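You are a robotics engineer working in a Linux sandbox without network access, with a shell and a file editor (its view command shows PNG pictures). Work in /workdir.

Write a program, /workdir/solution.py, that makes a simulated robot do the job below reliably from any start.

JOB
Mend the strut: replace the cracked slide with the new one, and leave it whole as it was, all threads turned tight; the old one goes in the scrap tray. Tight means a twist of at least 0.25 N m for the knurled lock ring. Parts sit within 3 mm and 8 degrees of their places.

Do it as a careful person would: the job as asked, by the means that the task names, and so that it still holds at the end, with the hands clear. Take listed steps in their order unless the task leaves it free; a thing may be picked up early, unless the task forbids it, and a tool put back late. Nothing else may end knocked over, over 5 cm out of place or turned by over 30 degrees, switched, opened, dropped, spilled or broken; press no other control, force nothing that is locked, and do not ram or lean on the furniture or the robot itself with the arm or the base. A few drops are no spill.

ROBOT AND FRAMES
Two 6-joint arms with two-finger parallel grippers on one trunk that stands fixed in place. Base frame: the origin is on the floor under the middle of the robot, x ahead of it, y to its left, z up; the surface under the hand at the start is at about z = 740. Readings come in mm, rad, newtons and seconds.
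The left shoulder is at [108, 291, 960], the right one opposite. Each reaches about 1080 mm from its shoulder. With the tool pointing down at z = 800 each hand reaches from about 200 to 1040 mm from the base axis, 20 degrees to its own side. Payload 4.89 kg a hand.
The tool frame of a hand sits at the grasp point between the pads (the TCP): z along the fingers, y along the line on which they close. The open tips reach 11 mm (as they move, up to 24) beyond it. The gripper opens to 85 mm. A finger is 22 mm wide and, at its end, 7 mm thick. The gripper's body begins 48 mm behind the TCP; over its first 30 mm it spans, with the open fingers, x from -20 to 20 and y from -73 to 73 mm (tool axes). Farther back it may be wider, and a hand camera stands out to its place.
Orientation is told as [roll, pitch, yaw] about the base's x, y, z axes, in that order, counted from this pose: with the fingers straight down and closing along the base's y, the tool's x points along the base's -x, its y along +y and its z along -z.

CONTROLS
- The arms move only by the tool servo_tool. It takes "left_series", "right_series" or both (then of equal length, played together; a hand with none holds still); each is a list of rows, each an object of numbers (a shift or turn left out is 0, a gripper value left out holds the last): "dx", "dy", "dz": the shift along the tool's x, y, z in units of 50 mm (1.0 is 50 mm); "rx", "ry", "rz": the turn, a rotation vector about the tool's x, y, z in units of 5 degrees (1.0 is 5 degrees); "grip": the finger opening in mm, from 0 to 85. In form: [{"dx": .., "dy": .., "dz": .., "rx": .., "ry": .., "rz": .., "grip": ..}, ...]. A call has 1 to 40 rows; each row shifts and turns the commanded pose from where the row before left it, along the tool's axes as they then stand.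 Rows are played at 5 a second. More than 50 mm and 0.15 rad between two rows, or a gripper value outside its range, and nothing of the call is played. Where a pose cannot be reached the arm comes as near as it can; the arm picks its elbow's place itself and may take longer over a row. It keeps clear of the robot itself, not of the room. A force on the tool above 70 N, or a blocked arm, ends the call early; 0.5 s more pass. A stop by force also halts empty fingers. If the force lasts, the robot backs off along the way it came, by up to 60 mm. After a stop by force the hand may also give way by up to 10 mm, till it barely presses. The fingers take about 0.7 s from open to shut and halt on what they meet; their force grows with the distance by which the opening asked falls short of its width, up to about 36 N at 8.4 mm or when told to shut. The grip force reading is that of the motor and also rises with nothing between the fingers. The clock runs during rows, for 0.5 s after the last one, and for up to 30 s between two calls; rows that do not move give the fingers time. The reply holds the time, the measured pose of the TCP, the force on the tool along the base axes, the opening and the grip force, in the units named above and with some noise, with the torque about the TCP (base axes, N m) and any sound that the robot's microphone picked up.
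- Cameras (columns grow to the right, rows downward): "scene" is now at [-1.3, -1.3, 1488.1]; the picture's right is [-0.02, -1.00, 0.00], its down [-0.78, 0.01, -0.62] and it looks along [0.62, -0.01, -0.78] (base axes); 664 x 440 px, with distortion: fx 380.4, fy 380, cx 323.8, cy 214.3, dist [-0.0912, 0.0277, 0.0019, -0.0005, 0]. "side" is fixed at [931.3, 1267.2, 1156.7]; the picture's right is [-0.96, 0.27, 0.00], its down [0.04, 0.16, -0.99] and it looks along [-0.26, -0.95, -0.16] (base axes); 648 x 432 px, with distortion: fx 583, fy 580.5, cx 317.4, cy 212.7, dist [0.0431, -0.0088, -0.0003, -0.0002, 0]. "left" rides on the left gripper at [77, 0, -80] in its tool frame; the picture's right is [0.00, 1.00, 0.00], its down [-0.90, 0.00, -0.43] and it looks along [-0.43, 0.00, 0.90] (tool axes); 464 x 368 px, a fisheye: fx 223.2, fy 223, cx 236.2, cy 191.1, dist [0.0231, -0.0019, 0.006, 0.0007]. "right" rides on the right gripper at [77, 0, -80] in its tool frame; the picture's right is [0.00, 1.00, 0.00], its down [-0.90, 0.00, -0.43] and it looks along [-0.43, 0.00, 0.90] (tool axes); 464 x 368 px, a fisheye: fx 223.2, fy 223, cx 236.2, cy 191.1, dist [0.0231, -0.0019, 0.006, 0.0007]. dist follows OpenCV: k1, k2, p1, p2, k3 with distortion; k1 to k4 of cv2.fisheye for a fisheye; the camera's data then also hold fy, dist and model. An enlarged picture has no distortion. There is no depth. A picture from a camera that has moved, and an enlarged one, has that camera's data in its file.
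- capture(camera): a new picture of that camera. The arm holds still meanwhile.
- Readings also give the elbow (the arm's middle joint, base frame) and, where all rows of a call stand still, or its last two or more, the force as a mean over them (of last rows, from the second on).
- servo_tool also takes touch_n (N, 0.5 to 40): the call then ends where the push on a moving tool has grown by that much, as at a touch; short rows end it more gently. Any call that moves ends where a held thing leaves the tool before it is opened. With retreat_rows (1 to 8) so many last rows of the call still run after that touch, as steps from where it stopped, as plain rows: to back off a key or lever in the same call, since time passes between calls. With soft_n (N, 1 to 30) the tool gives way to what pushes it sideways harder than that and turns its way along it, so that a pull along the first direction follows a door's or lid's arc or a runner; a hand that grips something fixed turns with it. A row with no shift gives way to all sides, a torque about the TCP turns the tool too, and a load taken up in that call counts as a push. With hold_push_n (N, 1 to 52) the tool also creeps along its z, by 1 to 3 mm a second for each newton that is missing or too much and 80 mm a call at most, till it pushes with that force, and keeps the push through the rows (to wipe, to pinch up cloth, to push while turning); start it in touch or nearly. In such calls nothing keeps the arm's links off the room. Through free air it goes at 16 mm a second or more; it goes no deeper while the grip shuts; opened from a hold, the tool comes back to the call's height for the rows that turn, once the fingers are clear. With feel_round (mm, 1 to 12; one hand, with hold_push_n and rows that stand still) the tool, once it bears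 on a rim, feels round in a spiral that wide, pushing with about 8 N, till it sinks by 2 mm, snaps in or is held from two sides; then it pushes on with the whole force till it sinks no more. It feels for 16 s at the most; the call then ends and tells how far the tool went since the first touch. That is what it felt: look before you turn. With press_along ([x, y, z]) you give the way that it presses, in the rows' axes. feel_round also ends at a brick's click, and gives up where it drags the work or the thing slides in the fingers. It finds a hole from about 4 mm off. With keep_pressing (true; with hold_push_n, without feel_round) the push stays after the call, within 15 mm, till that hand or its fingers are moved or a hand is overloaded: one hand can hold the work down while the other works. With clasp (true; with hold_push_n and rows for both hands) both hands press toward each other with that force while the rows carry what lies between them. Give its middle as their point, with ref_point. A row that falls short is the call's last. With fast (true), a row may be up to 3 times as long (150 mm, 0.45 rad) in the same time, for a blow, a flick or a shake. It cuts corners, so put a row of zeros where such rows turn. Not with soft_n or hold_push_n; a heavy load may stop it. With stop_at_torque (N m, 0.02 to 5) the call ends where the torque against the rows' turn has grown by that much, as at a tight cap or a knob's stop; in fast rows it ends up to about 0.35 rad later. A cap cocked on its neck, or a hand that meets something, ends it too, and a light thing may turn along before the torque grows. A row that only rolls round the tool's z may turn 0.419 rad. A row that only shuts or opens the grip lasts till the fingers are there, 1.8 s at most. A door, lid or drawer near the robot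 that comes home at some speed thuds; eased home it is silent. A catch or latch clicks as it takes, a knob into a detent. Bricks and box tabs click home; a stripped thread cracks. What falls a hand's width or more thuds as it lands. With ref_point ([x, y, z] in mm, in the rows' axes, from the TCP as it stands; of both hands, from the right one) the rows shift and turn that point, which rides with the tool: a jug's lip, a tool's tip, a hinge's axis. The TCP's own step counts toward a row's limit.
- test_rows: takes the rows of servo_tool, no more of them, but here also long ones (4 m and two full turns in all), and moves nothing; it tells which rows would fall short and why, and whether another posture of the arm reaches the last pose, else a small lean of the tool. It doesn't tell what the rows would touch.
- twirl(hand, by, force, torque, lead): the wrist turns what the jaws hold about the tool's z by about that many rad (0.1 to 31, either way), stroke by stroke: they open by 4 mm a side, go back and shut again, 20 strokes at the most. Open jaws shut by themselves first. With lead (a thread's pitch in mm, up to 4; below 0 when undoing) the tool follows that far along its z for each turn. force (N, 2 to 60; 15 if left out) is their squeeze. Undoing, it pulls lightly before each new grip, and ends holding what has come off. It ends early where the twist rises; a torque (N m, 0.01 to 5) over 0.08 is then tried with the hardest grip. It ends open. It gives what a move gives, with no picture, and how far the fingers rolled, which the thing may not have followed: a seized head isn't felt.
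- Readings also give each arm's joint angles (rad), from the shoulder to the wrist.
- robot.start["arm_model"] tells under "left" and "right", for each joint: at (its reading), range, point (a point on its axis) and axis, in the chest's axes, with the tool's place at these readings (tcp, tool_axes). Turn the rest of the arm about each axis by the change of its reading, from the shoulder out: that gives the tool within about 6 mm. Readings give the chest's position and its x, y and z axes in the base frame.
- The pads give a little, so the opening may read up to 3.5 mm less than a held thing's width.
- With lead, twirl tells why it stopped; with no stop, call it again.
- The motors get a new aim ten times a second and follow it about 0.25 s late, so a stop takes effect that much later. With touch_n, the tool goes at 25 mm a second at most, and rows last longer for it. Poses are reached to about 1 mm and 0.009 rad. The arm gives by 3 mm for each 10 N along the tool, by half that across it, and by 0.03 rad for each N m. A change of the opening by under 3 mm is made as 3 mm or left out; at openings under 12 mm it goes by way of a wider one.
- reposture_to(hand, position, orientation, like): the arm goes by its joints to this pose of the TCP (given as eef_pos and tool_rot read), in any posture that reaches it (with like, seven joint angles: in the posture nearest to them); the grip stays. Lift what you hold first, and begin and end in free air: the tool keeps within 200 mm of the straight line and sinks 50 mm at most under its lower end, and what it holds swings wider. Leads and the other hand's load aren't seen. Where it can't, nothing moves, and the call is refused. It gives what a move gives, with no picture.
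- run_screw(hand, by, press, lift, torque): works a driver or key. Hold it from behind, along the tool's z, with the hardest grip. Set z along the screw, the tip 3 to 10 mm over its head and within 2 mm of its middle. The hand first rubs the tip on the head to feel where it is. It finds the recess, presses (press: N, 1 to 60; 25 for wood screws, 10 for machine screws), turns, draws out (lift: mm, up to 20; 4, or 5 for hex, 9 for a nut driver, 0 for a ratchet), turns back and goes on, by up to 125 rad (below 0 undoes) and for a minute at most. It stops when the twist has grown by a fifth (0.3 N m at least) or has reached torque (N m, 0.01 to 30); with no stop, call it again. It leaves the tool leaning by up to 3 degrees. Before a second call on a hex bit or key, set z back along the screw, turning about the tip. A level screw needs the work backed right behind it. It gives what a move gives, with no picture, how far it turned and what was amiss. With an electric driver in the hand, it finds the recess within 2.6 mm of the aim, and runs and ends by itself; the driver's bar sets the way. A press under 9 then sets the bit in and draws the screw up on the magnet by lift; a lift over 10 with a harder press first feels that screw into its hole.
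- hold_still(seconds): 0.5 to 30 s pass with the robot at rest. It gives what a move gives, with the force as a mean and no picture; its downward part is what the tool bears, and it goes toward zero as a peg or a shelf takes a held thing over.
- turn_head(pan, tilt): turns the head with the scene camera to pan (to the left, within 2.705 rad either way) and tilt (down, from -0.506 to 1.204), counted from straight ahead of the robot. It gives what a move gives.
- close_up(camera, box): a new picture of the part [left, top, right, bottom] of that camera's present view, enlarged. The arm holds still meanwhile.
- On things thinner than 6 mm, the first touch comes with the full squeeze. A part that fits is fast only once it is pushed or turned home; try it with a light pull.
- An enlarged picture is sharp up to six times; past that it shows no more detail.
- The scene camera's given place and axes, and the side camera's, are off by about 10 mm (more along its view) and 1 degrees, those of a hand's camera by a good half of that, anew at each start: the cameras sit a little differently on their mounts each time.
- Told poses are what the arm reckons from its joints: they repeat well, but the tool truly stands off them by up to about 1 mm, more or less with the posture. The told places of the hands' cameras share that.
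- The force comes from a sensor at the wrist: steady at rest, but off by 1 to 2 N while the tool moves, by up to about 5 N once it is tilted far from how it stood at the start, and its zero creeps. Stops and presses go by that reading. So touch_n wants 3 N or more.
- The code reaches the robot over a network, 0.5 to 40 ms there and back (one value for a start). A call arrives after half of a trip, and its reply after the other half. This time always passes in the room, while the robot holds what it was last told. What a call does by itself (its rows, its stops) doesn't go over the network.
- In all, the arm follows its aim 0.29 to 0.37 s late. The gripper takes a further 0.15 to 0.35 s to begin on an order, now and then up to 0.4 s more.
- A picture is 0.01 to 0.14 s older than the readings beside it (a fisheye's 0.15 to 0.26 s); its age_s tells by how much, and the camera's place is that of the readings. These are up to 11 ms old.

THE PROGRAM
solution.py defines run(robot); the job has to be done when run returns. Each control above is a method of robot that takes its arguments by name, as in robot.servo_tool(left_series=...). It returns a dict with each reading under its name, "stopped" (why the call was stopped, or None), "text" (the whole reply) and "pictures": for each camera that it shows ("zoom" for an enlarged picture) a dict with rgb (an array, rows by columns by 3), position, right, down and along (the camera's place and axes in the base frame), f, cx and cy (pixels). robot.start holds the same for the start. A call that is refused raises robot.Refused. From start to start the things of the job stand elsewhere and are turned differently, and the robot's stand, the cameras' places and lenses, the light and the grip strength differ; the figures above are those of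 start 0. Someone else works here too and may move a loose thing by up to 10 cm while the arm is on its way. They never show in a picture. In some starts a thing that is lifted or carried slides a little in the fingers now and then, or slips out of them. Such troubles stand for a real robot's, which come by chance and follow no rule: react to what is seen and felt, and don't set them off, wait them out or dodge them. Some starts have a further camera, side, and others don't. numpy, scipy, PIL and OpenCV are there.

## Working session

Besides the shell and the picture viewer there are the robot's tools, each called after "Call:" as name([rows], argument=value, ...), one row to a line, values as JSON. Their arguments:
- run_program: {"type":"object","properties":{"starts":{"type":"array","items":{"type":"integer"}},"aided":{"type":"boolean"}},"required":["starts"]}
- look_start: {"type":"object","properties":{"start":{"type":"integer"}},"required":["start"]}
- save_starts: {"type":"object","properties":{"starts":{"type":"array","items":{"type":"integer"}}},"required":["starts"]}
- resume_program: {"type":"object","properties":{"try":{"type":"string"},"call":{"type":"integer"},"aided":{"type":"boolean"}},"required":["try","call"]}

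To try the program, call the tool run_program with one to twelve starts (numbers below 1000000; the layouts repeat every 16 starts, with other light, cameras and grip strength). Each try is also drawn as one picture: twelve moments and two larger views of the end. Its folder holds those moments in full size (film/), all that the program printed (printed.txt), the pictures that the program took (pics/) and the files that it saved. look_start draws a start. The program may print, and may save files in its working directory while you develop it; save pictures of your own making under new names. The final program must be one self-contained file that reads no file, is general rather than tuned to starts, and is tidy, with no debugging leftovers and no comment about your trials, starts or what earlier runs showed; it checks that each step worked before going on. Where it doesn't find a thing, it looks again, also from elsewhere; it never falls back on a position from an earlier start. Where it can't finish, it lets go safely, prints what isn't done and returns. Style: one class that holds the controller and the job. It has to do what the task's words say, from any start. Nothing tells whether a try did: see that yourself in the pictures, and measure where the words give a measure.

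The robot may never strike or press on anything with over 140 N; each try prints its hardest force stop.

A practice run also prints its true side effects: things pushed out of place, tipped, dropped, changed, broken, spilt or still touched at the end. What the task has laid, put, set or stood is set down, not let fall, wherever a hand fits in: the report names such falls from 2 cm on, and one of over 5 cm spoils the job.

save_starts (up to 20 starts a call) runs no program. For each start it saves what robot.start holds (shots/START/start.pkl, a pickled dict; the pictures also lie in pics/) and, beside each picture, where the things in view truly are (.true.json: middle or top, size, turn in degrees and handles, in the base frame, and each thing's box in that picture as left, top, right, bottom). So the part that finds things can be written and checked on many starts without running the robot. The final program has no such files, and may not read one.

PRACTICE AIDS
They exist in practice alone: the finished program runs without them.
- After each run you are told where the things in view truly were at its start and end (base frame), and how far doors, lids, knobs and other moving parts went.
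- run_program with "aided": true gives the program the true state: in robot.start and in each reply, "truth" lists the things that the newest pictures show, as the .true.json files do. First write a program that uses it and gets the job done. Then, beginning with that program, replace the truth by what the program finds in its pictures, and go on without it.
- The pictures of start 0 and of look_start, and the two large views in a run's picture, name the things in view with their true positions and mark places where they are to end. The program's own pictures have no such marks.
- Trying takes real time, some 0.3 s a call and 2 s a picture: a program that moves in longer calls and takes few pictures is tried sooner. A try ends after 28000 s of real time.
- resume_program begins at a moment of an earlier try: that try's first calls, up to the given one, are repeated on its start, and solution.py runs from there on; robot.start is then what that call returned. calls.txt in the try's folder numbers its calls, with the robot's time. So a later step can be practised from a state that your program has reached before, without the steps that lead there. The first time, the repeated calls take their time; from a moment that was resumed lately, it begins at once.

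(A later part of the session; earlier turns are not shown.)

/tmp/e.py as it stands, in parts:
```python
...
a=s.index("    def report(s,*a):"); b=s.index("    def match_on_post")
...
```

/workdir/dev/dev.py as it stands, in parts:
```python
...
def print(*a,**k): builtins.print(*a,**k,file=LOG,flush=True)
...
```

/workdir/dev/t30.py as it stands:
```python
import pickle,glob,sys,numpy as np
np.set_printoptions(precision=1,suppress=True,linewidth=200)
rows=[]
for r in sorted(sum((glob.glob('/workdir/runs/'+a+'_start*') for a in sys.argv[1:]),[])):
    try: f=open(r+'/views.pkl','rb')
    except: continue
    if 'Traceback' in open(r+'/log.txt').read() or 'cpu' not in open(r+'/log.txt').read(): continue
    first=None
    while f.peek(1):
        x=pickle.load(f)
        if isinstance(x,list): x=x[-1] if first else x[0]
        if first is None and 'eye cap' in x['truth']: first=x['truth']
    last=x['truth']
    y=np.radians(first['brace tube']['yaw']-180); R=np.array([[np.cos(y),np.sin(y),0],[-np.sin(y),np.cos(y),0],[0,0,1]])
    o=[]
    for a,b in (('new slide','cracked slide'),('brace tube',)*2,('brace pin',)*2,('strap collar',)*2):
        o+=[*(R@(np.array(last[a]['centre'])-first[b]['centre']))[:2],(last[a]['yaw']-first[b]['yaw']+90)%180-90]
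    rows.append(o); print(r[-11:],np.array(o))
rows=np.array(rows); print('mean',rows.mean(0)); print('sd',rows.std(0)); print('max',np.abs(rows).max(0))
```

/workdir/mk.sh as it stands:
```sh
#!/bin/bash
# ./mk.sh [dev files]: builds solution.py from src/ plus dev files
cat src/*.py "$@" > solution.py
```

Call:
run_program(starts=[122,123,124,125,126,127,128,129,130,131], aided=false)

```text
start 122: the program ran to its end; ended at 840 s after 438 calls; force stops 0; side effects: none; picture: runs/064_start122/film.png
truly, at the start (base frame, mm): new slide middle [943.0, -52.0, 755.0], turned -153.0 degrees; brace tube middle [804.0, -195.0, 808.0], turned -180.0 degrees; brace pin middle [710.0, -184.0, 808.0], turned -180.0 degrees; spacer sleeve middle [680.0, -195.0, 833.0], turned -180.0 degrees; strap collar middle [670.0, -195.0, 851.0], turned -180.0 degrees; knurled lock ring middle [680.0, -195.0, 866.0], turned -180.0 degrees; eye cap middle [680.0, -195.0, 907.0], turned -180.0 degrees; cracked slide middle [694.0, -195.0, 807.0], turned -180.0 degrees; scrap tray top [381.0, -78.0, 744.0], turned 161.0 degrees; strut leaflet middle [684.0, -398.0, 873.0], turned -176.0 degrees; scrap tray middle [381.0, -78.0, 755.0], turned 161.0 degrees; set screw box middle [390.0, -470.0, 762.0], turned 177.0 degrees
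truly, at the end (base frame, mm): new slide middle [694.0, -196.0, 807.0], turned 178.0 degrees; brace tube middle [804.0, -196.0, 808.0], turned -180.0 degrees; brace pin middle [710.0, -185.0, 808.0], turned -180.0 degrees; spacer sleeve middle [681.0, -195.0, 833.0], turned 179.0 degrees; strap collar middle [669.0, -195.0, 851.0], turned 179.0 degrees; knurled lock ring middle [680.0, -195.0, 866.0], turned -120.0 degrees; eye cap middle [680.0, -195.0, 907.0], turned -179.0 degrees; cracked slide middle [380.0, -79.0, 759.0], turned 179.0 degrees; scrap tray top [381.0, -78.0, 744.0], turned 161.0 degrees; scrap tray middle [381.0, -78.0, 755.0], turned 161.0 degrees; set screw box middle [390.0, -470.0, 762.0], turned 177.0 degrees; strut leaflet middle [684.0, -398.0, 873.0], turned -176.0 degrees
The strut is mended, and the old slide is in the scrap tray.

start 123: the program ran to its end; ended at 851 s after 445 calls; force stops 0; side effects: none; picture: runs/064_start123/film.png
truly, at the start (base frame, mm): new slide middle [750.0, -274.0, 755.0], turned 117.0 degrees; brace tube middle [804.0, -195.0, 808.0], turned 180.0 degrees; brace pin middle [710.0, -184.0, 808.0], turned -180.0 degrees; spacer sleeve middle [680.0, -195.0, 833.0], turned 180.0 degrees; strap collar middle [670.0, -195.0, 851.0], turned 180.0 degrees; knurled lock ring middle [680.0, -195.0, 866.0], turned -180.0 degrees; eye cap middle [680.0, -195.0, 907.0], turned -180.0 degrees; cracked slide middle [694.0, -195.0, 807.0], turned 180.0 degrees; scrap tray top [416.0, -183.0, 744.0], turned -158.0 degrees; set screw box middle [390.0, -470.0, 762.0], turned 177.0 degrees
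truly, at the end (base frame, mm): new slide middle [693.0, -196.0, 807.0], turned 178.0 degrees; brace tube middle [804.0, -196.0, 808.0], turned -180.0 degrees; brace pin middle [710.0, -185.0, 808.0], turned -179.0 degrees; spacer sleeve middle [680.0, -195.0, 833.0], turned 179.0 degrees; strap collar middle [670.0, -195.0, 851.0], turned 180.0 degrees; knurled lock ring middle [680.0, -195.0, 866.0], turned -153.0 degrees; eye cap middle [680.0, -195.0, 907.0], turned 180.0 degrees; cracked slide middle [417.0, -184.0, 759.0], turned 180.0 degrees; scrap tray top [416.0, -183.0, 744.0], turned -158.0 degrees; scrap tray middle [416.0, -183.0, 755.0], turned -158.0 degrees; set screw box middle [390.0, -470.0, 762.0], turned 177.0 degrees; strut leaflet middle [789.0, -436.0, 873.0], turned 179.0 degrees
The strut is mended, and the old slide is in the scrap tray.

start 124: the program ran to its end; ended at 766 s after 415 calls; force stops 0; side effects: none; picture: runs/064_start124/film.png
truly, at the start (base frame, mm): new slide middle [813.0, 390.0, 755.0], turned 49.0 degrees; brace tube middle [777.0, 218.0, 808.0], turned -135.0 degrees; brace pin middle [703.0, 159.0, 808.0], turned -135.0 degrees; spacer sleeve middle [689.0, 131.0, 833.0], turned -135.0 degrees; strap collar middle [682.0, 124.0, 851.0], turned -135.0 degrees; knurled lock ring middle [689.0, 131.0, 866.0], turned -135.0 degrees; eye cap middle [689.0, 131.0, 907.0], turned -135.0 degrees; cracked slide middle [699.0, 140.0, 807.0], turned -135.0 degrees; scrap tray top [490.0, 33.0, 744.0], turned -151.0 degrees; scrap tray middle [490.0, 33.0, 755.0], turned -151.0 degrees
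truly, at the end (base frame, mm): new slide middle [699.0, 140.0, 807.0], turned -136.0 degrees; brace tube middle [776.0, 218.0, 808.0], turned -135.0 degrees; brace pin middle [702.0, 159.0, 808.0], turned -134.0 degrees; spacer sleeve middle [690.0, 131.0, 833.0], turned -135.0 degrees; strap collar middle [683.0, 124.0, 851.0], turned -135.0 degrees; knurled lock ring middle [689.0, 131.0, 866.0], turned 25.0 degrees; eye cap middle [689.0, 131.0, 907.0], turned -135.0 degrees; cracked slide middle [490.0, 34.0, 759.0], turned -135.0 degrees; scrap tray top [490.0, 33.0, 744.0], turned -151.0 degrees; scrap tray middle [490.0, 33.0, 755.0], turned -151.0 degrees; set screw box middle [679.0, -269.0, 762.0], turned -138.0 degrees; strut leaflet middle [885.0, 34.0, 873.0], turned -131.0 degrees
The strut is mended, and the old slide is in the scrap tray.

start 125: the program ran to its end; ended at 807 s after 439 calls; force stops 0; side effects: none; picture: runs/064_start125/film.png
truly, at the start (base frame, mm): new slide middle [1057.0, -206.0, 755.0], turned 110.0 degrees; brace tube middle [854.0, -245.0, 808.0], turned -180.0 degrees; brace pin middle [760.0, -234.0, 808.0], turned -180.0 degrees; spacer sleeve middle [730.0, -245.0, 833.0], turned -180.0 degrees; strap collar middle [720.0, -245.0, 851.0], turned -180.0 degrees; knurled lock ring middle [730.0, -245.0, 866.0], turned -180.0 degrees; eye cap middle [730.0, -245.0, 907.0], turned -180.0 degrees; cracked slide middle [744.0, -245.0, 807.0], turned -180.0 degrees; scrap tray top [456.0, -253.0, 744.0], turned 178.0 degrees; set screw box middle [440.0, -520.0, 762.0], turned 177.0 degrees; scrap tray middle [456.0, -253.0, 755.0], turned 178.0 degrees
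truly, at the end (base frame, mm): new slide middle [743.0, -246.0, 807.0], turned 178.0 degrees; brace tube middle [854.0, -245.0, 808.0], turned -179.0 degrees; brace pin middle [760.0, -235.0, 808.0], turned -179.0 degrees; spacer sleeve middle [731.0, -245.0, 833.0], turned -179.0 degrees; strap collar middle [719.0, -245.0, 851.0], turned 180.0 degrees; knurled lock ring middle [730.0, -245.0, 866.0], turned -155.0 degrees; eye cap middle [730.0, -245.0, 907.0], turned -180.0 degrees; cracked slide middle [455.0, -253.0, 759.0], turned 180.0 degrees; scrap tray top [456.0, -253.0, 744.0], turned 178.0 degrees; scrap tray middle [456.0, -253.0, 755.0], turned 178.0 degrees; set screw box middle [440.0, -520.0, 762.0], turned 177.0 degrees; strut leaflet middle [810.0, -451.0, 873.0], turned -168.0 degrees
The strut is mended, and the old slide is in the scrap tray.

start 126: the program ran to its end; ended at 796 s after 417 calls; force stops 0; side effects: none; picture: runs/064_start126/film.png
truly, at the start (base frame, mm): new slide middle [993.0, 499.0, 755.0], turned 26.0 degrees; brace tube middle [777.0, 289.0, 808.0], turned -135.0 degrees; brace pin middle [703.0, 230.0, 808.0], turned -135.0 degrees; spacer sleeve middle [689.0, 202.0, 833.0], turned -135.0 degrees; strap collar middle [682.0, 194.0, 851.0], turned -135.0 degrees; knurled lock ring middle [689.0, 202.0, 866.0], turned -135.0 degrees; eye cap middle [689.0, 202.0, 907.0], turned -135.0 degrees; cracked slide middle [699.0, 211.0, 807.0], turned -135.0 degrees; scrap tray top [492.0, 32.0, 744.0], turned -148.0 degrees; set screw box middle [679.0, -198.0, 762.0], turned -138.0 degrees; scrap tray middle [492.0, 32.0, 755.0], turned -148.0 degrees
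truly, at the end (base frame, mm): new slide middle [699.0, 210.0, 807.0], turned -137.0 degrees; brace tube middle [778.0, 288.0, 808.0], turned -135.0 degrees; brace pin middle [704.0, 229.0, 808.0], turned -134.0 degrees; spacer sleeve middle [690.0, 202.0, 833.0], turned -135.0 degrees; strap collar middle [683.0, 194.0, 851.0], turned -135.0 degrees; knurled lock ring middle [689.0, 202.0, 866.0], turned -34.0 degrees; eye cap middle [689.0, 202.0, 907.0], turned -135.0 degrees; cracked slide middle [490.0, 30.0, 759.0], turned -135.0 degrees; scrap tray top [492.0, 32.0, 744.0], turned -148.0 degrees; scrap tray middle [492.0, 32.0, 755.0], turned -148.0 degrees; set screw box middle [679.0, -198.0, 762.0], turned -138.0 degrees; strut leaflet middle [909.0, 185.0, 873.0], turned -136.0 degrees
The strut is mended, and the old slide is in the scrap tray.

start 127: the program ran to its end; ended at 851 s after 444 calls; force stops 0; side effects: none; picture: runs/064_start127/film.png
truly, at the start (base frame, mm): new slide middle [1014.0, 488.0, 755.0], turned -83.0 degrees; brace tube middle [777.0, 218.0, 808.0], turned -135.0 degrees; brace pin middle [703.0, 159.0, 808.0], turned -135.0 degrees; spacer sleeve middle [689.0, 131.0, 833.0], turned -135.0 degrees; strap collar middle [682.0, 124.0, 851.0], turned -135.0 degrees; knurled lock ring middle [689.0, 131.0, 866.0], turned -135.0 degrees; eye cap middle [689.0, 131.0, 907.0], turned -135.0 degrees; cracked slide middle [699.0, 140.0, 807.0], turned -135.0 degrees; scrap tray top [479.0, 95.0, 744.0], turned -137.0 degrees; set screw box middle [679.0, -269.0, 762.0], turned -138.0 degrees; scrap tray middle [479.0, 95.0, 755.0], turned -137.0 degrees; strut leaflet middle [866.0, -11.0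, 873.0], turned -130.0 degrees
truly, at the end (base frame, mm): new slide middle [699.0, 139.0, 807.0], turned -137.0 degrees; brace tube middle [777.0, 217.0, 808.0], turned -135.0 degrees; brace pin middle [703.0, 158.0, 808.0], turned -134.0 degrees; spacer sleeve middle [690.0, 130.0, 833.0], turned -135.0 degrees; strap collar middle [683.0, 123.0, 851.0], turned -135.0 degrees; knurled lock ring middle [689.0, 131.0, 866.0], turned -3.0 degrees; eye cap middle [689.0, 131.0, 907.0], turned -135.0 degrees; cracked slide middle [477.0, 93.0, 759.0], turned -136.0 degrees; scrap tray top [479.0, 95.0, 744.0], turned -137.0 degrees; scrap tray middle [479.0, 95.0, 755.0], turned -137.0 degrees; strut leaflet middle [866.0, -11.0, 873.0], turned -130.0 degrees; set screw box middle [679.0, -269.0, 762.0], turned -138.0 degrees
The strut is mended, and the old slide is in the scrap tray.

start 128: the program ran to its end; ended at 880 s after 481 calls; force stops 0; side effects: none; picture: runs/064_start128/film.png
truly, at the start (base frame, mm): new slide middle [885.0, 205.0, 755.0], turned 53.0 degrees; brace tube middle [777.0, 218.0, 808.0], turned -135.0 degrees; brace pin middle [703.0, 159.0, 808.0], turned -135.0 degrees; spacer sleeve middle [689.0, 131.0, 833.0], turned -135.0 degrees; strap collar middle [682.0, 124.0, 851.0], turned -135.0 degrees; knurled lock ring middle [689.0, 131.0, 866.0], turned -135.0 degrees; eye cap middle [689.0, 131.0, 907.0], turned -135.0 degrees; cracked slide middle [699.0, 140.0, 807.0], turned -135.0 degrees; scrap tray top [458.0, -53.0, 744.0], turned -129.0 degrees; scrap tray middle [458.0, -53.0, 755.0], turned -129.0 degrees; set screw box middle [679.0, -269.0, 762.0], turned -138.0 degrees
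truly, at the end (base frame, mm): new slide middle [699.0, 140.0, 807.0], turned -137.0 degrees; brace tube middle [778.0, 218.0, 808.0], turned -135.0 degrees; brace pin middle [704.0, 159.0, 808.0], turned -135.0 degrees; spacer sleeve middle [690.0, 131.0, 833.0], turned -140.0 degrees; strap collar middle [683.0, 123.0, 851.0], turned -136.0 degrees; knurled lock ring middle [689.0, 131.0, 866.0], turned -4.0 degrees; eye cap middle [689.0, 131.0, 907.0], turned -135.0 degrees; cracked slide middle [458.0, -53.0, 759.0], turned -135.0 degrees; scrap tray top [458.0, -53.0, 744.0], turned -129.0 degrees; scrap tray middle [458.0, -53.0, 755.0], turned -129.0 degrees; set screw box middle [679.0, -269.0, 762.0], turned -138.0 degrees; strut leaflet middle [857.0, -22.0, 873.0], turned -133.0 degrees
cap: the cap does not go down the post
The strut is mended, and the old slide is in the scrap tray.

start 129: the program ran to its end; ended at 982 s after 504 calls; force stops 0; side effects: none; picture: runs/064_start129/film.png
truly, at the start (base frame, mm): new slide middle [1014.0, -188.0, 755.0], turned -25.0 degrees; brace tube middle [804.0, -195.0, 808.0], turned -180.0 degrees; brace pin middle [710.0, -184.0, 808.0], turned -180.0 degrees; spacer sleeve middle [680.0, -195.0, 833.0], turned -180.0 degrees; strap collar middle [670.0, -195.0, 851.0], turned -180.0 degrees; knurled lock ring middle [680.0, -195.0, 866.0], turned -180.0 degrees; eye cap middle [680.0, -195.0, 907.0], turned -180.0 degrees; cracked slide middle [694.0, -195.0, 807.0], turned -180.0 degrees; scrap tray top [386.0, -190.0, 744.0], turned -164.0 degrees; strut leaflet middle [713.0, -395.0, 873.0], turned 171.0 degrees; scrap tray middle [386.0, -190.0, 755.0], turned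 -164.0 degrees
truly, at the end (base frame, mm): new slide middle [693.0, -196.0, 807.0], turned 178.0 degrees; brace tube middle [804.0, -195.0, 808.0], turned -179.0 degrees; brace pin middle [709.0, -184.0, 808.0], turned -179.0 degrees; spacer sleeve middle [680.0, -195.0, 833.0], turned 176.0 degrees; strap collar middle [670.0, -195.0, 851.0], turned 179.0 degrees; knurled lock ring middle [680.0, -195.0, 866.0], turned -150.0 degrees; eye cap middle [680.0, -195.0, 907.0], turned -180.0 degrees; cracked slide middle [386.0, -189.0, 759.0], turned -180.0 degrees; scrap tray top [386.0, -190.0, 744.0], turned -164.0 degrees; scrap tray middle [386.0, -190.0, 755.0], turned -164.0 degrees; set screw box middle [390.0, -470.0, 762.0], turned 177.0 degrees; strut leaflet middle [713.0, -395.0, 873.0], turned 171.0 degrees
collar: the fingers have missed the collar
collar: something is in the way at the collar
collar: something is in the way at the collar
The strut is mended, and the old slide is in the scrap tray.

start 130: the program ran to its end; ended at 887 s after 451 calls; force stops 0; side effects: none; picture: runs/064_start130/film.png
truly, at the start (base frame, mm): new slide middle [875.0, -104.0, 755.0], turned -95.0 degrees; brace tube middle [854.0, -245.0, 808.0], turned 180.0 degrees; brace pin middle [760.0, -234.0, 808.0], turned -180.0 degrees; spacer sleeve middle [730.0, -245.0, 833.0], turned 180.0 degrees; strap collar middle [720.0, -245.0, 851.0], turned 180.0 degrees; knurled lock ring middle [730.0, -245.0, 866.0], turned -180.0 degrees; eye cap middle [730.0, -245.0, 907.0], turned -180.0 degrees; cracked slide middle [744.0, -245.0, 807.0], turned 180.0 degrees; scrap tray top [428.0, -293.0, 744.0], turned -144.0 degrees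; strut leaflet middle [758.0, -428.0, 873.0], turned -179.0 degrees; set screw box middle [440.0, -520.0, 762.0], turned 177.0 degrees; scrap tray middle [428.0, -293.0, 755.0], turned -144.0 degrees
truly, at the end (base frame, mm): new slide middle [743.0, -246.0, 807.0], turned 178.0 degrees; brace tube middle [854.0, -246.0, 808.0], turned -180.0 degrees; brace pin middle [759.0, -236.0, 808.0], turned -179.0 degrees; spacer sleeve middle [730.0, -245.0, 833.0], turned 179.0 degrees; strap collar middle [719.0, -245.0, 851.0], turned 180.0 degrees; knurled lock ring middle [730.0, -245.0, 866.0], turned -116.0 degrees; eye cap middle [730.0, -245.0, 907.0], turned -179.0 degrees; cracked slide middle [428.0, -293.0, 759.0], turned 179.0 degrees; scrap tray top [428.0, -293.0, 744.0], turned -144.0 degrees; scrap tray middle [428.0, -293.0, 755.0], turned -144.0 degrees; set screw box middle [440.0, -520.0, 762.0], turned 177.0 degrees; strut leaflet middle [758.0, -428.0, 873.0], turned -179.0 degrees
The strut is mended, and the old slide is in the scrap tray.

start 131: the program ran to its end; ended at 1862 s after 1008 calls; force stops 0; side effects: none; picture: runs/064_start131/film.png
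truly, at the start (base frame, mm): new slide middle [1048.0, -461.0, 755.0], turned 9.0 degrees; brace tube middle [754.0, -395.0, 808.0], turned -180.0 degrees; brace pin middle [660.0, -384.0, 808.0], turned -180.0 degrees; spacer sleeve middle [630.0, -395.0, 833.0], turned -180.0 degrees; strap collar middle [620.0, -395.0, 851.0], turned -180.0 degrees; knurled lock ring middle [630.0, -395.0, 866.0], turned -180.0 degrees; eye cap middle [630.0, -395.0, 907.0], turned -180.0 degrees; cracked slide middle [644.0, -395.0, 807.0], turned -180.0 degrees; scrap tray top [416.0, -394.0, 744.0], turned 163.0 degrees; scrap tray middle [416.0, -394.0, 755.0], turned 163.0 degrees; set screw box middle [340.0, -670.0, 762.0], turned 177.0 degrees
truly, at the end (base frame, mm): new slide middle [643.0, -396.0, 807.0], turned 178.0 degrees; brace tube middle [754.0, -396.0, 808.0], turned -180.0 degrees; brace pin middle [659.0, -385.0, 808.0], turned -180.0 degrees; spacer sleeve middle [630.0, -395.0, 833.0], turned -180.0 degrees; strap collar middle [620.0, -395.0, 851.0], turned 180.0 degrees; knurled lock ring middle [630.0, -395.0, 866.0], turned -138.0 degrees; eye cap middle [630.0, -395.0, 907.0], turned -179.0 degrees; cracked slide middle [415.0, -394.0, 759.0], turned -180.0 degrees; scrap tray top [416.0, -394.0, 744.0], turned 163.0 degrees; scrap tray middle [416.0, -394.0, 755.0], turned 163.0 degrees; set screw box middle [340.0, -670.0, 762.0], turned 177.0 degrees; strut leaflet middle [722.0, -627.0, 873.0], turned -176.0 degrees
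spacer: the spacer has slid too far in the fingers
ring: the ring has left the fingers
ring: the ring has left the fingers
ring: the ring has left the fingers
ring: the ring has left the fingers
The strut is mended, and the old slide is in the scrap tray.
```

```bash
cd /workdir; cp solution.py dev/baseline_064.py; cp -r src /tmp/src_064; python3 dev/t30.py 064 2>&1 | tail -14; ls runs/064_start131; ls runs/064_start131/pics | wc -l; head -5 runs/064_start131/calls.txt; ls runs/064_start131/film
```

```text
  ret = _var(a, axis=axis, dtype=dtype, out=out, ddof=ddof,
numpy/_core/_methods.py:180: RuntimeWarning: invalid value encountered in divide
  arrmean = um.true_divide(arrmean, div, out=arrmean,
numpy/_core/_methods.py:214: RuntimeWarning: invalid value encountered in scalar divide
  ret = ret.dtype.type(ret / rcount)
mean nan
sd nan
Traceback (most recent call last):
  File "/workdir/dev/t30.py", line 19, in <module>
    rows=np.array(rows); print('mean',rows.mean(0)); print('sd',rows.std(0)); print('max',np.abs(rows).max(0))
                                                                                          ~~~~~~~~~~~~~~~~^^^
ValueError: zero-size array to reduction operation maximum which has no identity
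calls.txt
film
film.png
pics
printed.txt
solution.py
394
1 4.6 s servo_tool
2 4.7 s capture
3 8.6 s servo_tool
4 8.6 s capture
5 12.7 s servo_tool
00_0s.png
01_70s.png
02_108s.png
03_188s.png
04_297s.png
05_466s.png
06_638s.png
07_880s.png
08_1088s.png
09_1341s.png
10_1568s.png
11_1862s.png
```

View /workdir/runs/064_start131/film.png

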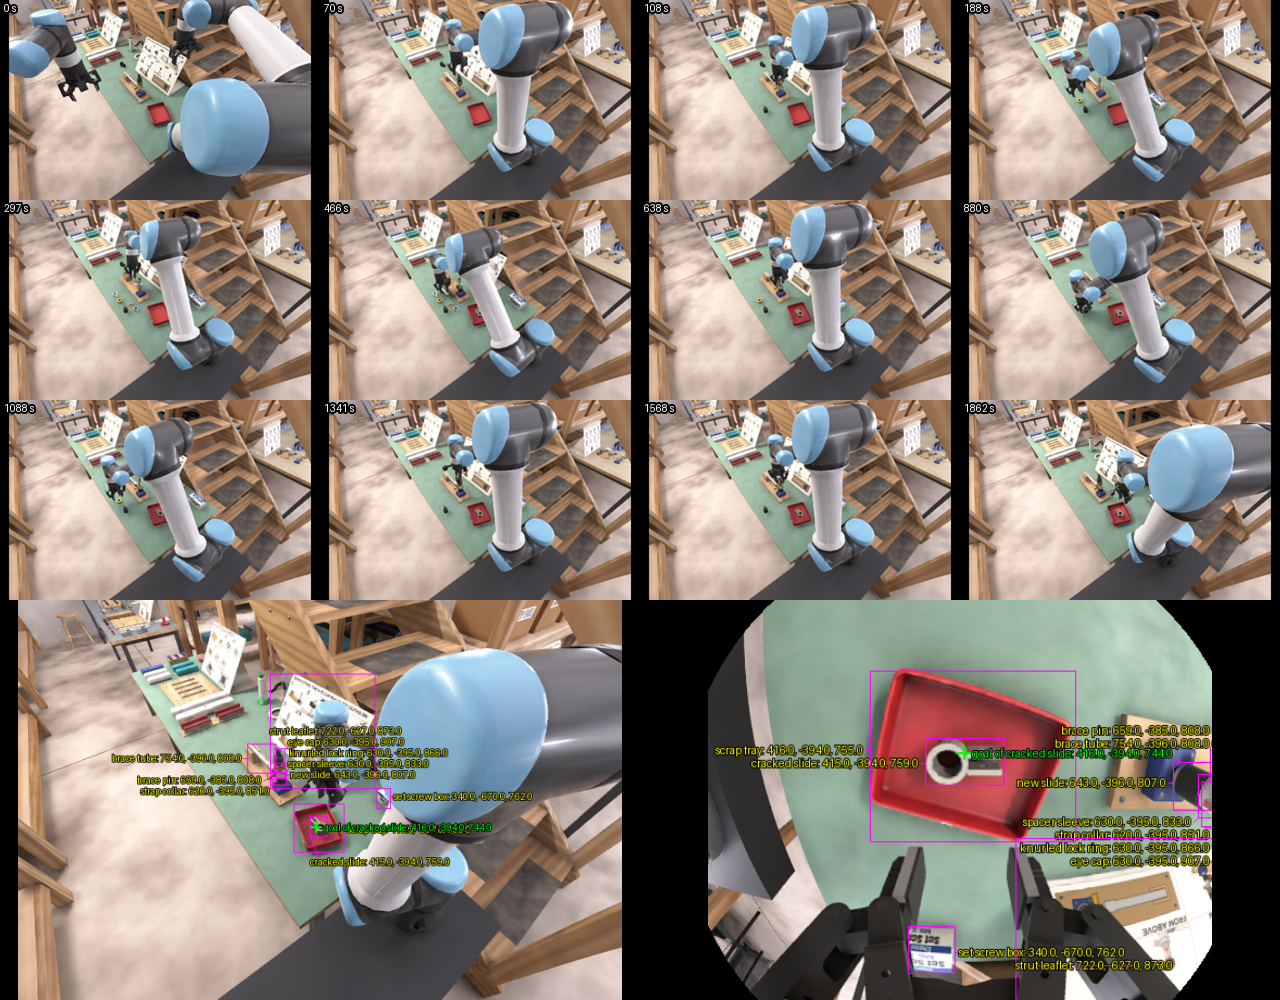

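```bash
cd /workdir; cat mont.py; ls runs/064_start131/pics | head -4; ls runs/064_start131/pics/*.png | wc -l; python3 - <<'EOF'
import glob,os,json
for run in ('131','129'):
    T={int(l.split()[0]):l.split()[1] for l in open(f'/workdir/runs/064_start{run}/calls.txt') if l.strip()}
    F=sorted(glob.glob(f'/workdir/runs/064_start{run}/pics/*.png'))
    print(run,' '.join(os.path.basename(f)[:-4].replace('_zoom','z').replace('_right','R') for f in F))
    print(' '.join(f"{i}:{T[i]}" for i in sorted(T) if i%50==0))
EOF
```

```text
import sys
from PIL import Image
out=sys.argv[1]; cols=int(sys.argv[2]); scale=float(sys.argv[3]); fs=sys.argv[4:]
ims=[Image.open(f).convert('RGB') for f in fs]
ims=[im.resize((int(im.width*scale),int(im.height*scale)),Image.LANCZOS) for im in ims]
w=max(i.width for i in ims); h=max(i.height for i in ims)
W=Image.new('RGB',(w*cols,h*((len(ims)+cols-1)//cols)))
for k,im in enumerate(ims): W.paste(im,((k%cols)*w,(k//cols)*h))
W.save(out)
000_left.json
000_left.png
000_right.json
000_right.png
197
131 000_left 000R 000_scene 000_side 002R 005R 007R 010R 012R 015R 017R 020z 022z 025z 027z 030z 032z 036z 039z 050z 061z 064z 1022z 1024z 1027z 1029z 1037z 1045z 1047z 1058z 1060z 1062z 1064z 1066z 1068z 106z 1070z 1072z 116z 118z 128z 138z 140z 149z 159z 161z 169z 179z 181z 189z 196z 206R 210z 212z 221z 229R 232z 234z 237z 239z 247z 257z 259z 267z 276z 278z 281z 283z 286z 288z 296z 310z 312z 314z 317z 319z 327z 334z 336z 339z 341z 350z 354z 364z 366z 374z 382z 384z 388z 390z 398z 407z 409z 412z 414z 422z 431z 433z 470z 472z 475z 477z 486z 494z 496z 505z 507z 509z 511z 514z 516z 518z 520z 523z 525z 534z 544z 546z 585R 587R 590z 592z 595z 597z 604z 612z 614z 617z 620z 627z 636z 638z 645z 654z 656z 667R 669R 671z 673z 676z 678z 688R 690R 693z 695z 698z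 700z 708z 715z 717z 720z 722z 731z 740z 742z 749z 758z 760z 769z 777z 779z 815z 817z 820z 822z 831z 839z 841z 851z 853z 855z 857z 859z 861z 863z 865z 867z 869z 872z 875z 884z 893z 895z 934R 936R 938z 940z 943z 945z 952z 961z 963z 966z 968z 976z 984z 986z
50:102.2 100:200.4 150:286.4 200:375.8 250:461.1 300:544.1 350:615.8 400:704.8 450:808.5 500:894.4 550:1005.1 600:1084.8 650:1168.2 700:1261.4 750:1369.6 800:1457.1 850:1552.8 900:1652.5 950:1756.2 1000:1843.8
129 000_left 000R 000_scene 000_side 002R 005R 007R 010R 014R 017R 019R 022z 024z 027z 029z 032z 034z 038z 041z 053z 064z 066z 109z 120z 122z 132z 142z 144z 153z 163z 165z 173z 183z 185z 192z 202R 206z 208z 217z 225R 228z 230z 234z 236z 245z 254z 256z 259z 261z 272z 274z 278z 280z 287z 301z 303z 305z 309z 311z 318z 323z 325z 329z 331z 339z 348z 350z 353z 355z 365z 367z 369R 372R 374z 376z 379z 381z 391z 393z 402z 404z 411z 421z 423z 431z 440z 442z 445z 447z 455z 464z 466z 503z 505z 508z 510z 519z 531z 533z 542z 544z 546z 548z 551z 553z 555z 557z
50:109.1 100:213.2 150:306.1 200:404.1 250:504.2 300:595.4 350:680.8 400:757.4 450:891.0 500:972.0
```

```bash
cd /workdir; P=runs/064_start131/pics; python3 - <<'EOF'
import cv2,glob,os,numpy as np
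def sheet(run,lo,hi,out,cols=10,w=170):
    F=sorted(glob.glob(f'/workdir/runs/{run}/pics/*.png'),key=lambda f:int(os.path.basename(f).split('_')[0]))
    F=[f for f in F if lo<=int(os.path.basename(f).split('_')[0])<=hi]; I=[]
    for f in F:
        im=cv2.resize(cv2.imread(f),(w,w),interpolation=cv2.INTER_AREA); cv2.putText(im,os.path.basename(f).split('_')[0],(3,15),0,0.5,(0,0,255),2); I.append(im)
    I+=[np.zeros_like(I[0])]*(-len(I)%cols)
    cv2.imwrite(out,np.vstack([np.hstack(I[k:k+cols]) for k in range(0,len(I),cols)]))
sheet('064_start131',407,990,'view/a.png',11,150)
sheet('064_start129',339,447,'view/b.png',7,220)
EOF
```

```text
(no output)
```

View /workdir/view/a.png

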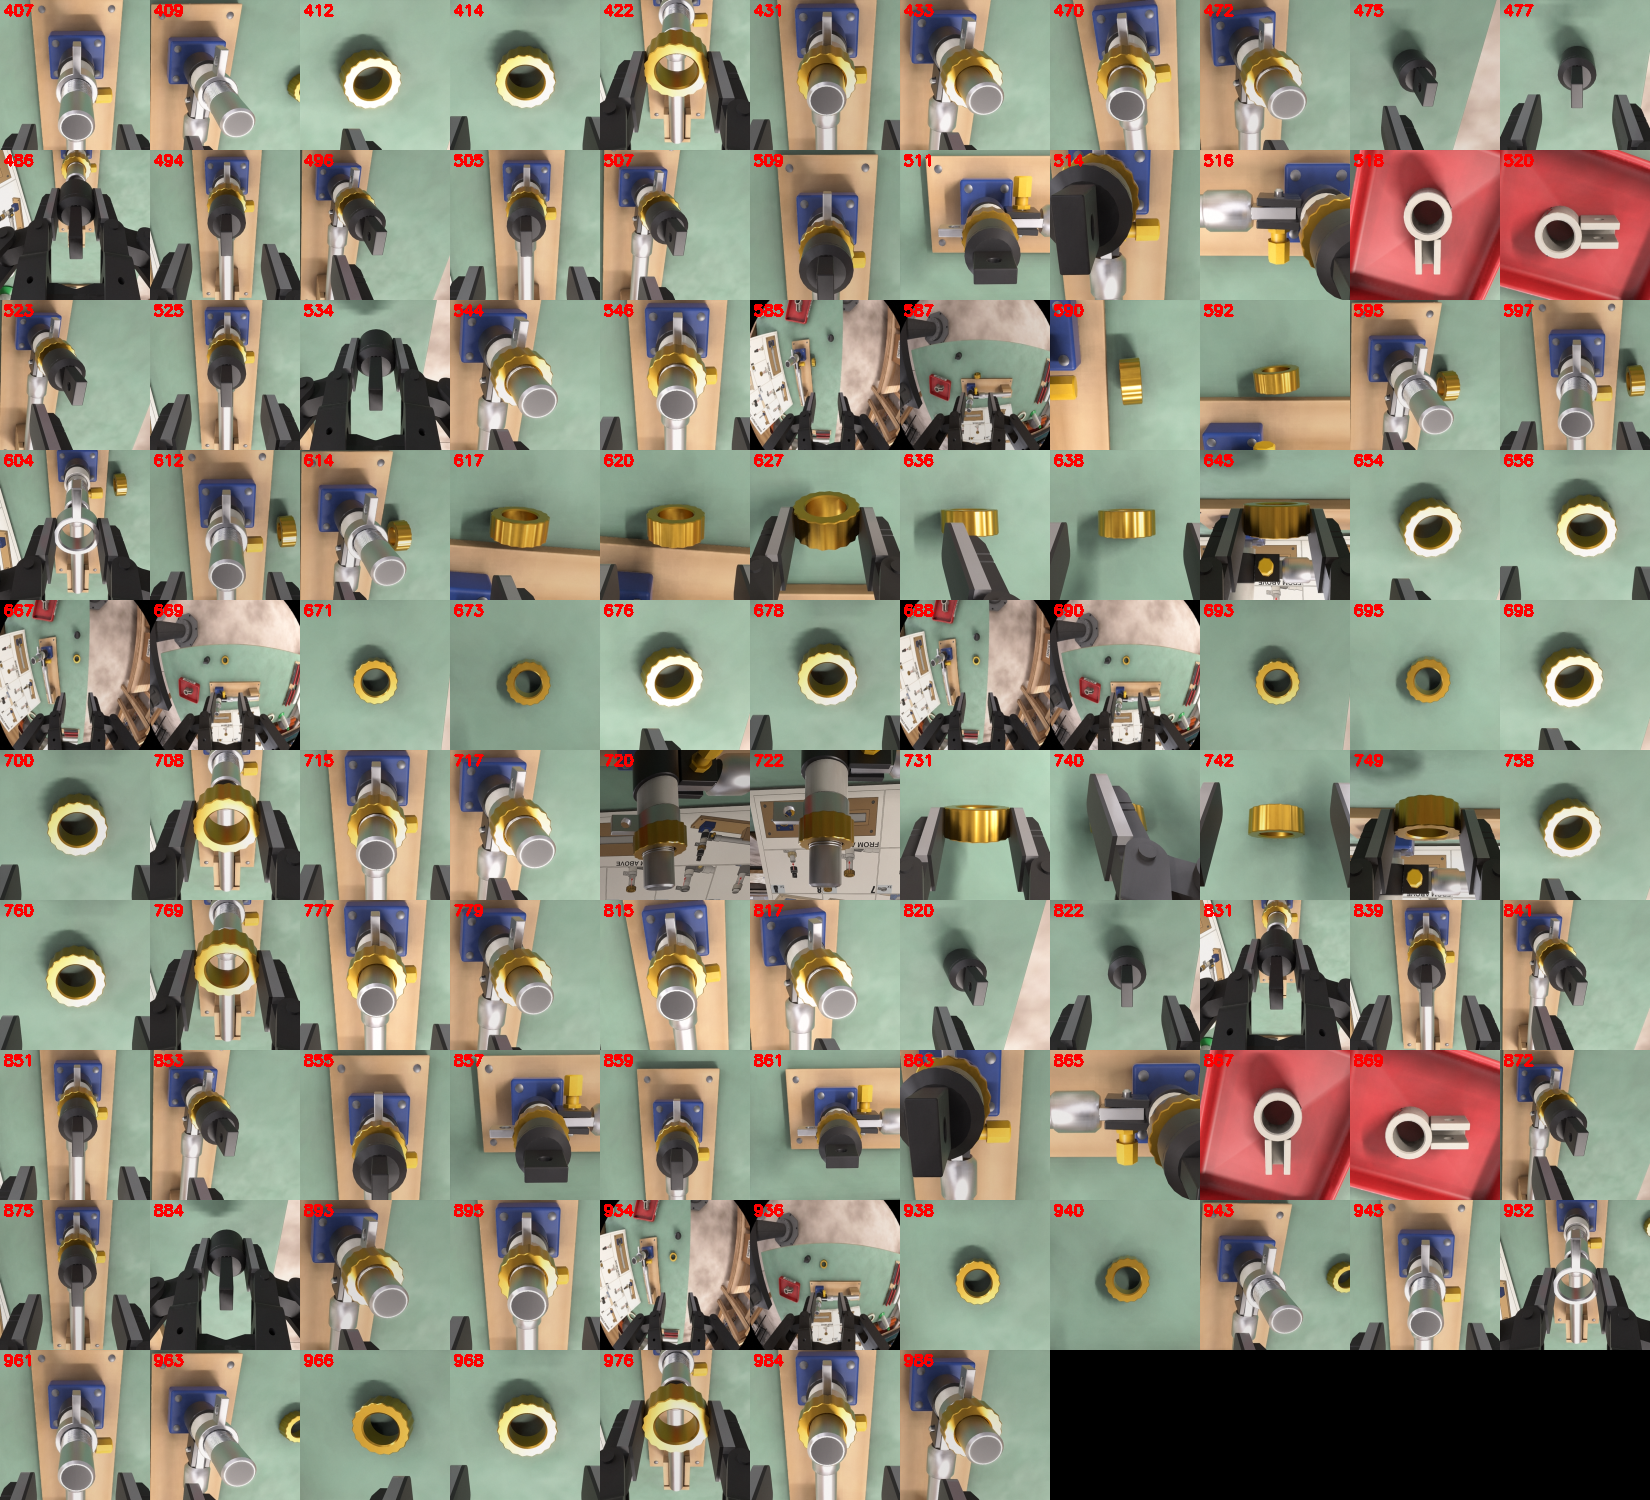

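View /workdir/view/b.png

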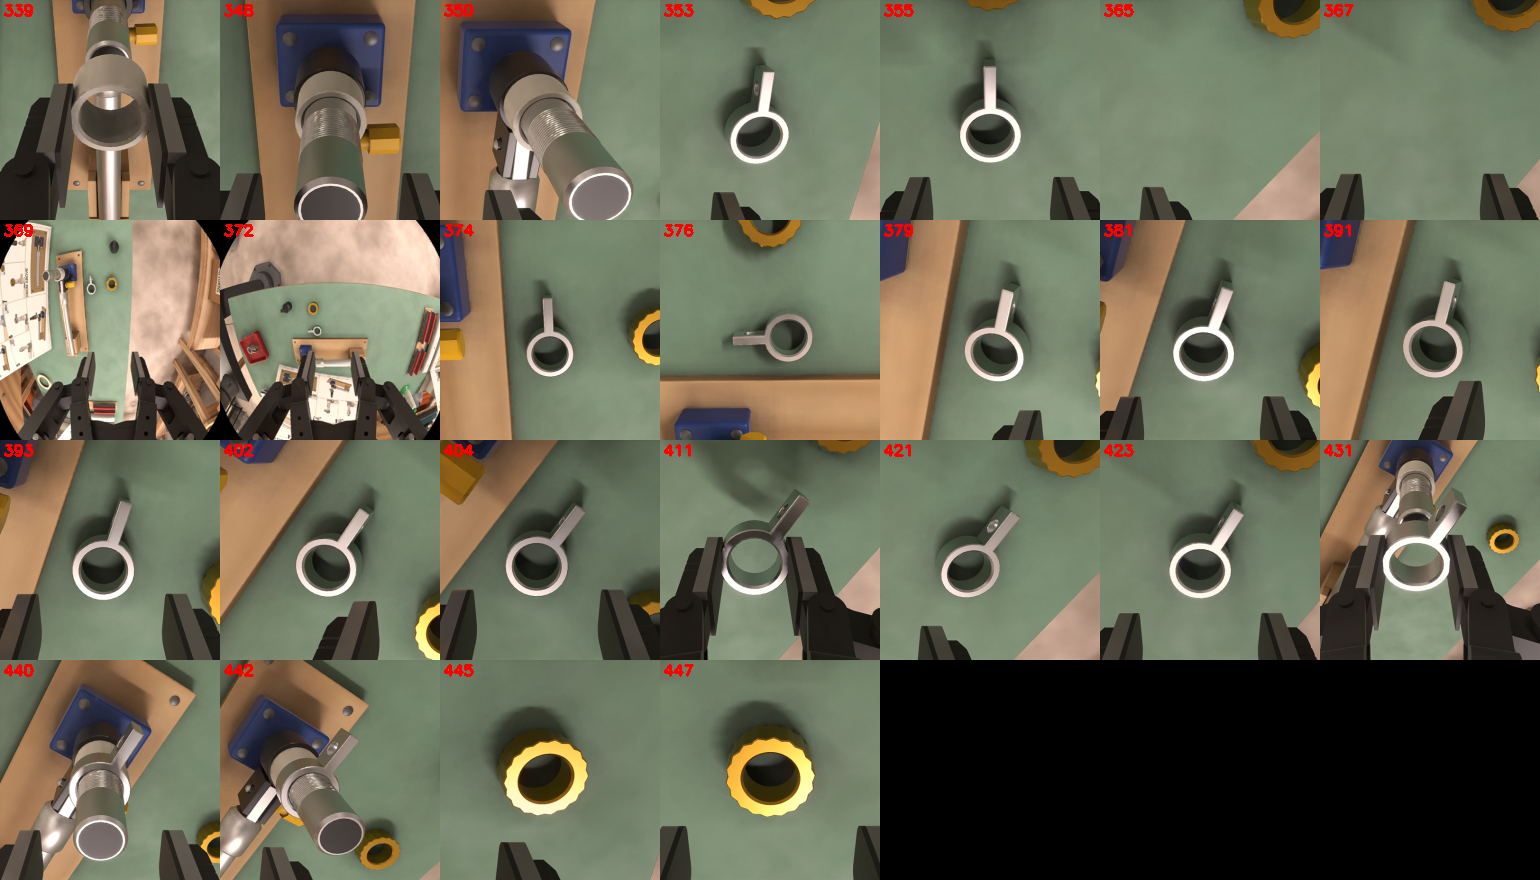

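```bash
cd /workdir; cat dev/x3.py; ./mk.sh dev/dev.py dev/x3.py
```

```text
def run(robot):
    m=Dev(robot); guarded(m,m.work)
```

Call:
run_program(starts=[128,131,132,133], aided=true)

```text
start 128: the program ran to its end; ended at 1369 s after 748 calls; force stops 0; side effects: none; picture: runs/065_start128/film.png
truly, at the start (base frame, mm): new slide middle [885.0, 205.0, 755.0], turned 53.0 degrees; brace tube middle [777.0, 218.0, 808.0], turned -135.0 degrees; brace pin middle [703.0, 159.0, 808.0], turned -135.0 degrees; spacer sleeve middle [689.0, 131.0, 833.0], turned -135.0 degrees; strap collar middle [682.0, 124.0, 851.0], turned -135.0 degrees; knurled lock ring middle [689.0, 131.0, 866.0], turned -135.0 degrees; eye cap middle [689.0, 131.0, 907.0], turned -135.0 degrees; cracked slide middle [699.0, 140.0, 807.0], turned -135.0 degrees; scrap tray top [458.0, -53.0, 744.0], turned -129.0 degrees; scrap tray middle [458.0, -53.0, 755.0], turned -129.0 degrees; set screw box middle [679.0, -269.0, 762.0], turned -138.0 degrees
truly, at the end (base frame, mm): new slide middle [699.0, 139.0, 807.0], turned -137.0 degrees; brace tube middle [778.0, 218.0, 808.0], turned -135.0 degrees; brace pin middle [704.0, 158.0, 808.0], turned -134.0 degrees; spacer sleeve middle [690.0, 131.0, 833.0], turned -138.0 degrees; strap collar middle [683.0, 124.0, 851.0], turned -136.0 degrees; knurled lock ring middle [689.0, 131.0, 866.0], turned 109.0 degrees; eye cap middle [689.0, 131.0, 907.0], turned -135.0 degrees; cracked slide middle [458.0, -54.0, 759.0], turned -135.0 degrees; scrap tray top [458.0, -53.0, 744.0], turned -129.0 degrees; scrap tray middle [458.0, -53.0, 755.0], turned -129.0 degrees; set screw box middle [679.0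, -269.0, 762.0], turned -138.0 degrees; strut leaflet middle [857.0, -22.0, 873.0], turned -133.0 degrees

start 131: the program ran to its end; ended at 818 s after 442 calls; force stops 0; side effects: none; picture: runs/065_start131/film.png
truly, at the start (base frame, mm): new slide middle [1048.0, -461.0, 755.0], turned 9.0 degrees; brace tube middle [754.0, -395.0, 808.0], turned -180.0 degrees; brace pin middle [660.0, -384.0, 808.0], turned -180.0 degrees; spacer sleeve middle [630.0, -395.0, 833.0], turned -180.0 degrees; strap collar middle [620.0, -395.0, 851.0], turned -180.0 degrees; knurled lock ring middle [630.0, -395.0, 866.0], turned -180.0 degrees; eye cap middle [630.0, -395.0, 907.0], turned -180.0 degrees; cracked slide middle [644.0, -395.0, 807.0], turned -180.0 degrees; scrap tray top [416.0, -394.0, 744.0], turned 163.0 degrees; scrap tray middle [416.0, -394.0, 755.0], turned 163.0 degrees; set screw box middle [340.0, -670.0, 762.0], turned 177.0 degrees
truly, at the end (base frame, mm): new slide middle [643.0, -396.0, 807.0], turned 178.0 degrees; brace tube middle [754.0, -396.0, 808.0], turned -180.0 degrees; brace pin middle [659.0, -384.0, 808.0], turned -178.0 degrees; spacer sleeve middle [631.0, -395.0, 833.0], turned -32.0 degrees; strap collar middle [620.0, -395.0, 851.0], turned 180.0 degrees; knurled lock ring middle [630.0, -395.0, 866.0], turned -115.0 degrees; eye cap middle [630.0, -395.0, 907.0], turned -179.0 degrees; cracked slide middle [415.0, -393.0, 759.0], turned 180.0 degrees; scrap tray top [416.0, -394.0, 744.0], turned 163.0 degrees; scrap tray middle [416.0, -394.0, 755.0], turned 163.0 degrees; set screw box middle [340.0, -670.0, 762.0], turned 177.0 degrees; strut leaflet middle [722.0, -627.0, 873.0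], turned -176.0 degrees

start 132: the program ran to its end; ended at 925 s after 487 calls; force stops 0; side effects: none; picture: runs/065_start132/film.png
truly, at the start (base frame, mm): new slide middle [1088.0, -260.0, 755.0], turned 111.0 degrees; brace tube middle [754.0, -345.0, 808.0], turned -180.0 degrees; brace pin middle [660.0, -334.0, 808.0], turned -180.0 degrees; spacer sleeve middle [630.0, -345.0, 833.0], turned -180.0 degrees; strap collar middle [620.0, -345.0, 851.0], turned -180.0 degrees; knurled lock ring middle [630.0, -345.0, 866.0], turned -180.0 degrees; eye cap middle [630.0, -345.0, 907.0], turned -180.0 degrees; cracked slide middle [644.0, -345.0, 807.0], turned -180.0 degrees; scrap tray top [385.0, -308.0, 744.0], turned 150.0 degrees; strut leaflet middle [632.0, -560.0, 873.0], turned -177.0 degrees; set screw box middle [340.0, -620.0, 762.0], turned 177.0 degrees; scrap tray middle [385.0, -308.0, 755.0], turned 150.0 degrees
truly, at the end (base frame, mm): new slide middle [643.0, -346.0, 807.0], turned 178.0 degrees; brace tube middle [754.0, -346.0, 808.0], turned -180.0 degrees; brace pin middle [660.0, -335.0, 808.0], turned -180.0 degrees; spacer sleeve middle [631.0, -345.0, 833.0], turned 180.0 degrees; strap collar middle [620.0, -344.0, 851.0], turned -180.0 degrees; knurled lock ring middle [630.0, -345.0, 866.0], turned -151.0 degrees; eye cap middle [630.0, -345.0, 907.0], turned 180.0 degrees; cracked slide middle [382.0, -308.0, 759.0], turned 180.0 degrees; scrap tray top [385.0, -308.0, 744.0], turned 150.0 degrees; scrap tray middle [385.0, -308.0, 755.0], turned 150.0 degrees; set screw box middle [340.0, -620.0, 762.0], turned 177.0 degrees; strut leaflet middle [632.0, -560.0, 873.0], turned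 -177.0 degrees

start 133: the program ran to its end; ended at 846 s after 442 calls; force stops 0; side effects: none; picture: runs/065_start133/film.png
truly, at the start (base frame, mm): new slide middle [1047.0, 408.0, 755.0], turned -136.0 degrees; brace tube middle [848.0, 218.0, 808.0], turned -135.0 degrees; brace pin middle [774.0, 159.0, 808.0], turned -135.0 degrees; spacer sleeve middle [760.0, 131.0, 833.0], turned -135.0 degrees; strap collar middle [753.0, 124.0, 851.0], turned -135.0 degrees; knurled lock ring middle [760.0, 131.0, 866.0], turned -135.0 degrees; eye cap middle [760.0, 131.0, 907.0], turned -135.0 degrees; cracked slide middle [770.0, 140.0, 807.0], turned -135.0 degrees; scrap tray top [622.0, -11.0, 744.0], turned -112.0 degrees; scrap tray middle [622.0, -11.0, 755.0], turned -112.0 degrees; set screw box middle [750.0, -269.0, 762.0], turned -138.0 degrees
truly, at the end (base frame, mm): new slide middle [770.0, 139.0, 807.0], turned -137.0 degrees; brace tube middle [849.0, 218.0, 808.0], turned -135.0 degrees; brace pin middle [774.0, 158.0, 808.0], turned -134.0 degrees; spacer sleeve middle [761.0, 131.0, 833.0], turned -146.0 degrees; strap collar middle [753.0, 123.0, 851.0], turned -135.0 degrees; knurled lock ring middle [760.0, 131.0, 866.0], turned -3.0 degrees; eye cap middle [760.0, 131.0, 907.0], turned -135.0 degrees; cracked slide middle [621.0, -11.0, 759.0], turned -135.0 degrees; scrap tray top [622.0, -11.0, 744.0], turned -112.0 degrees; scrap tray middle [622.0, -11.0, 755.0], turned -112.0 degrees; set screw box middle [750.0, -269.0, 762.0], turned -138.0 degrees; strut leaflet middle [1002.0, 69.0, 873.0], turned -131.0 degrees
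```

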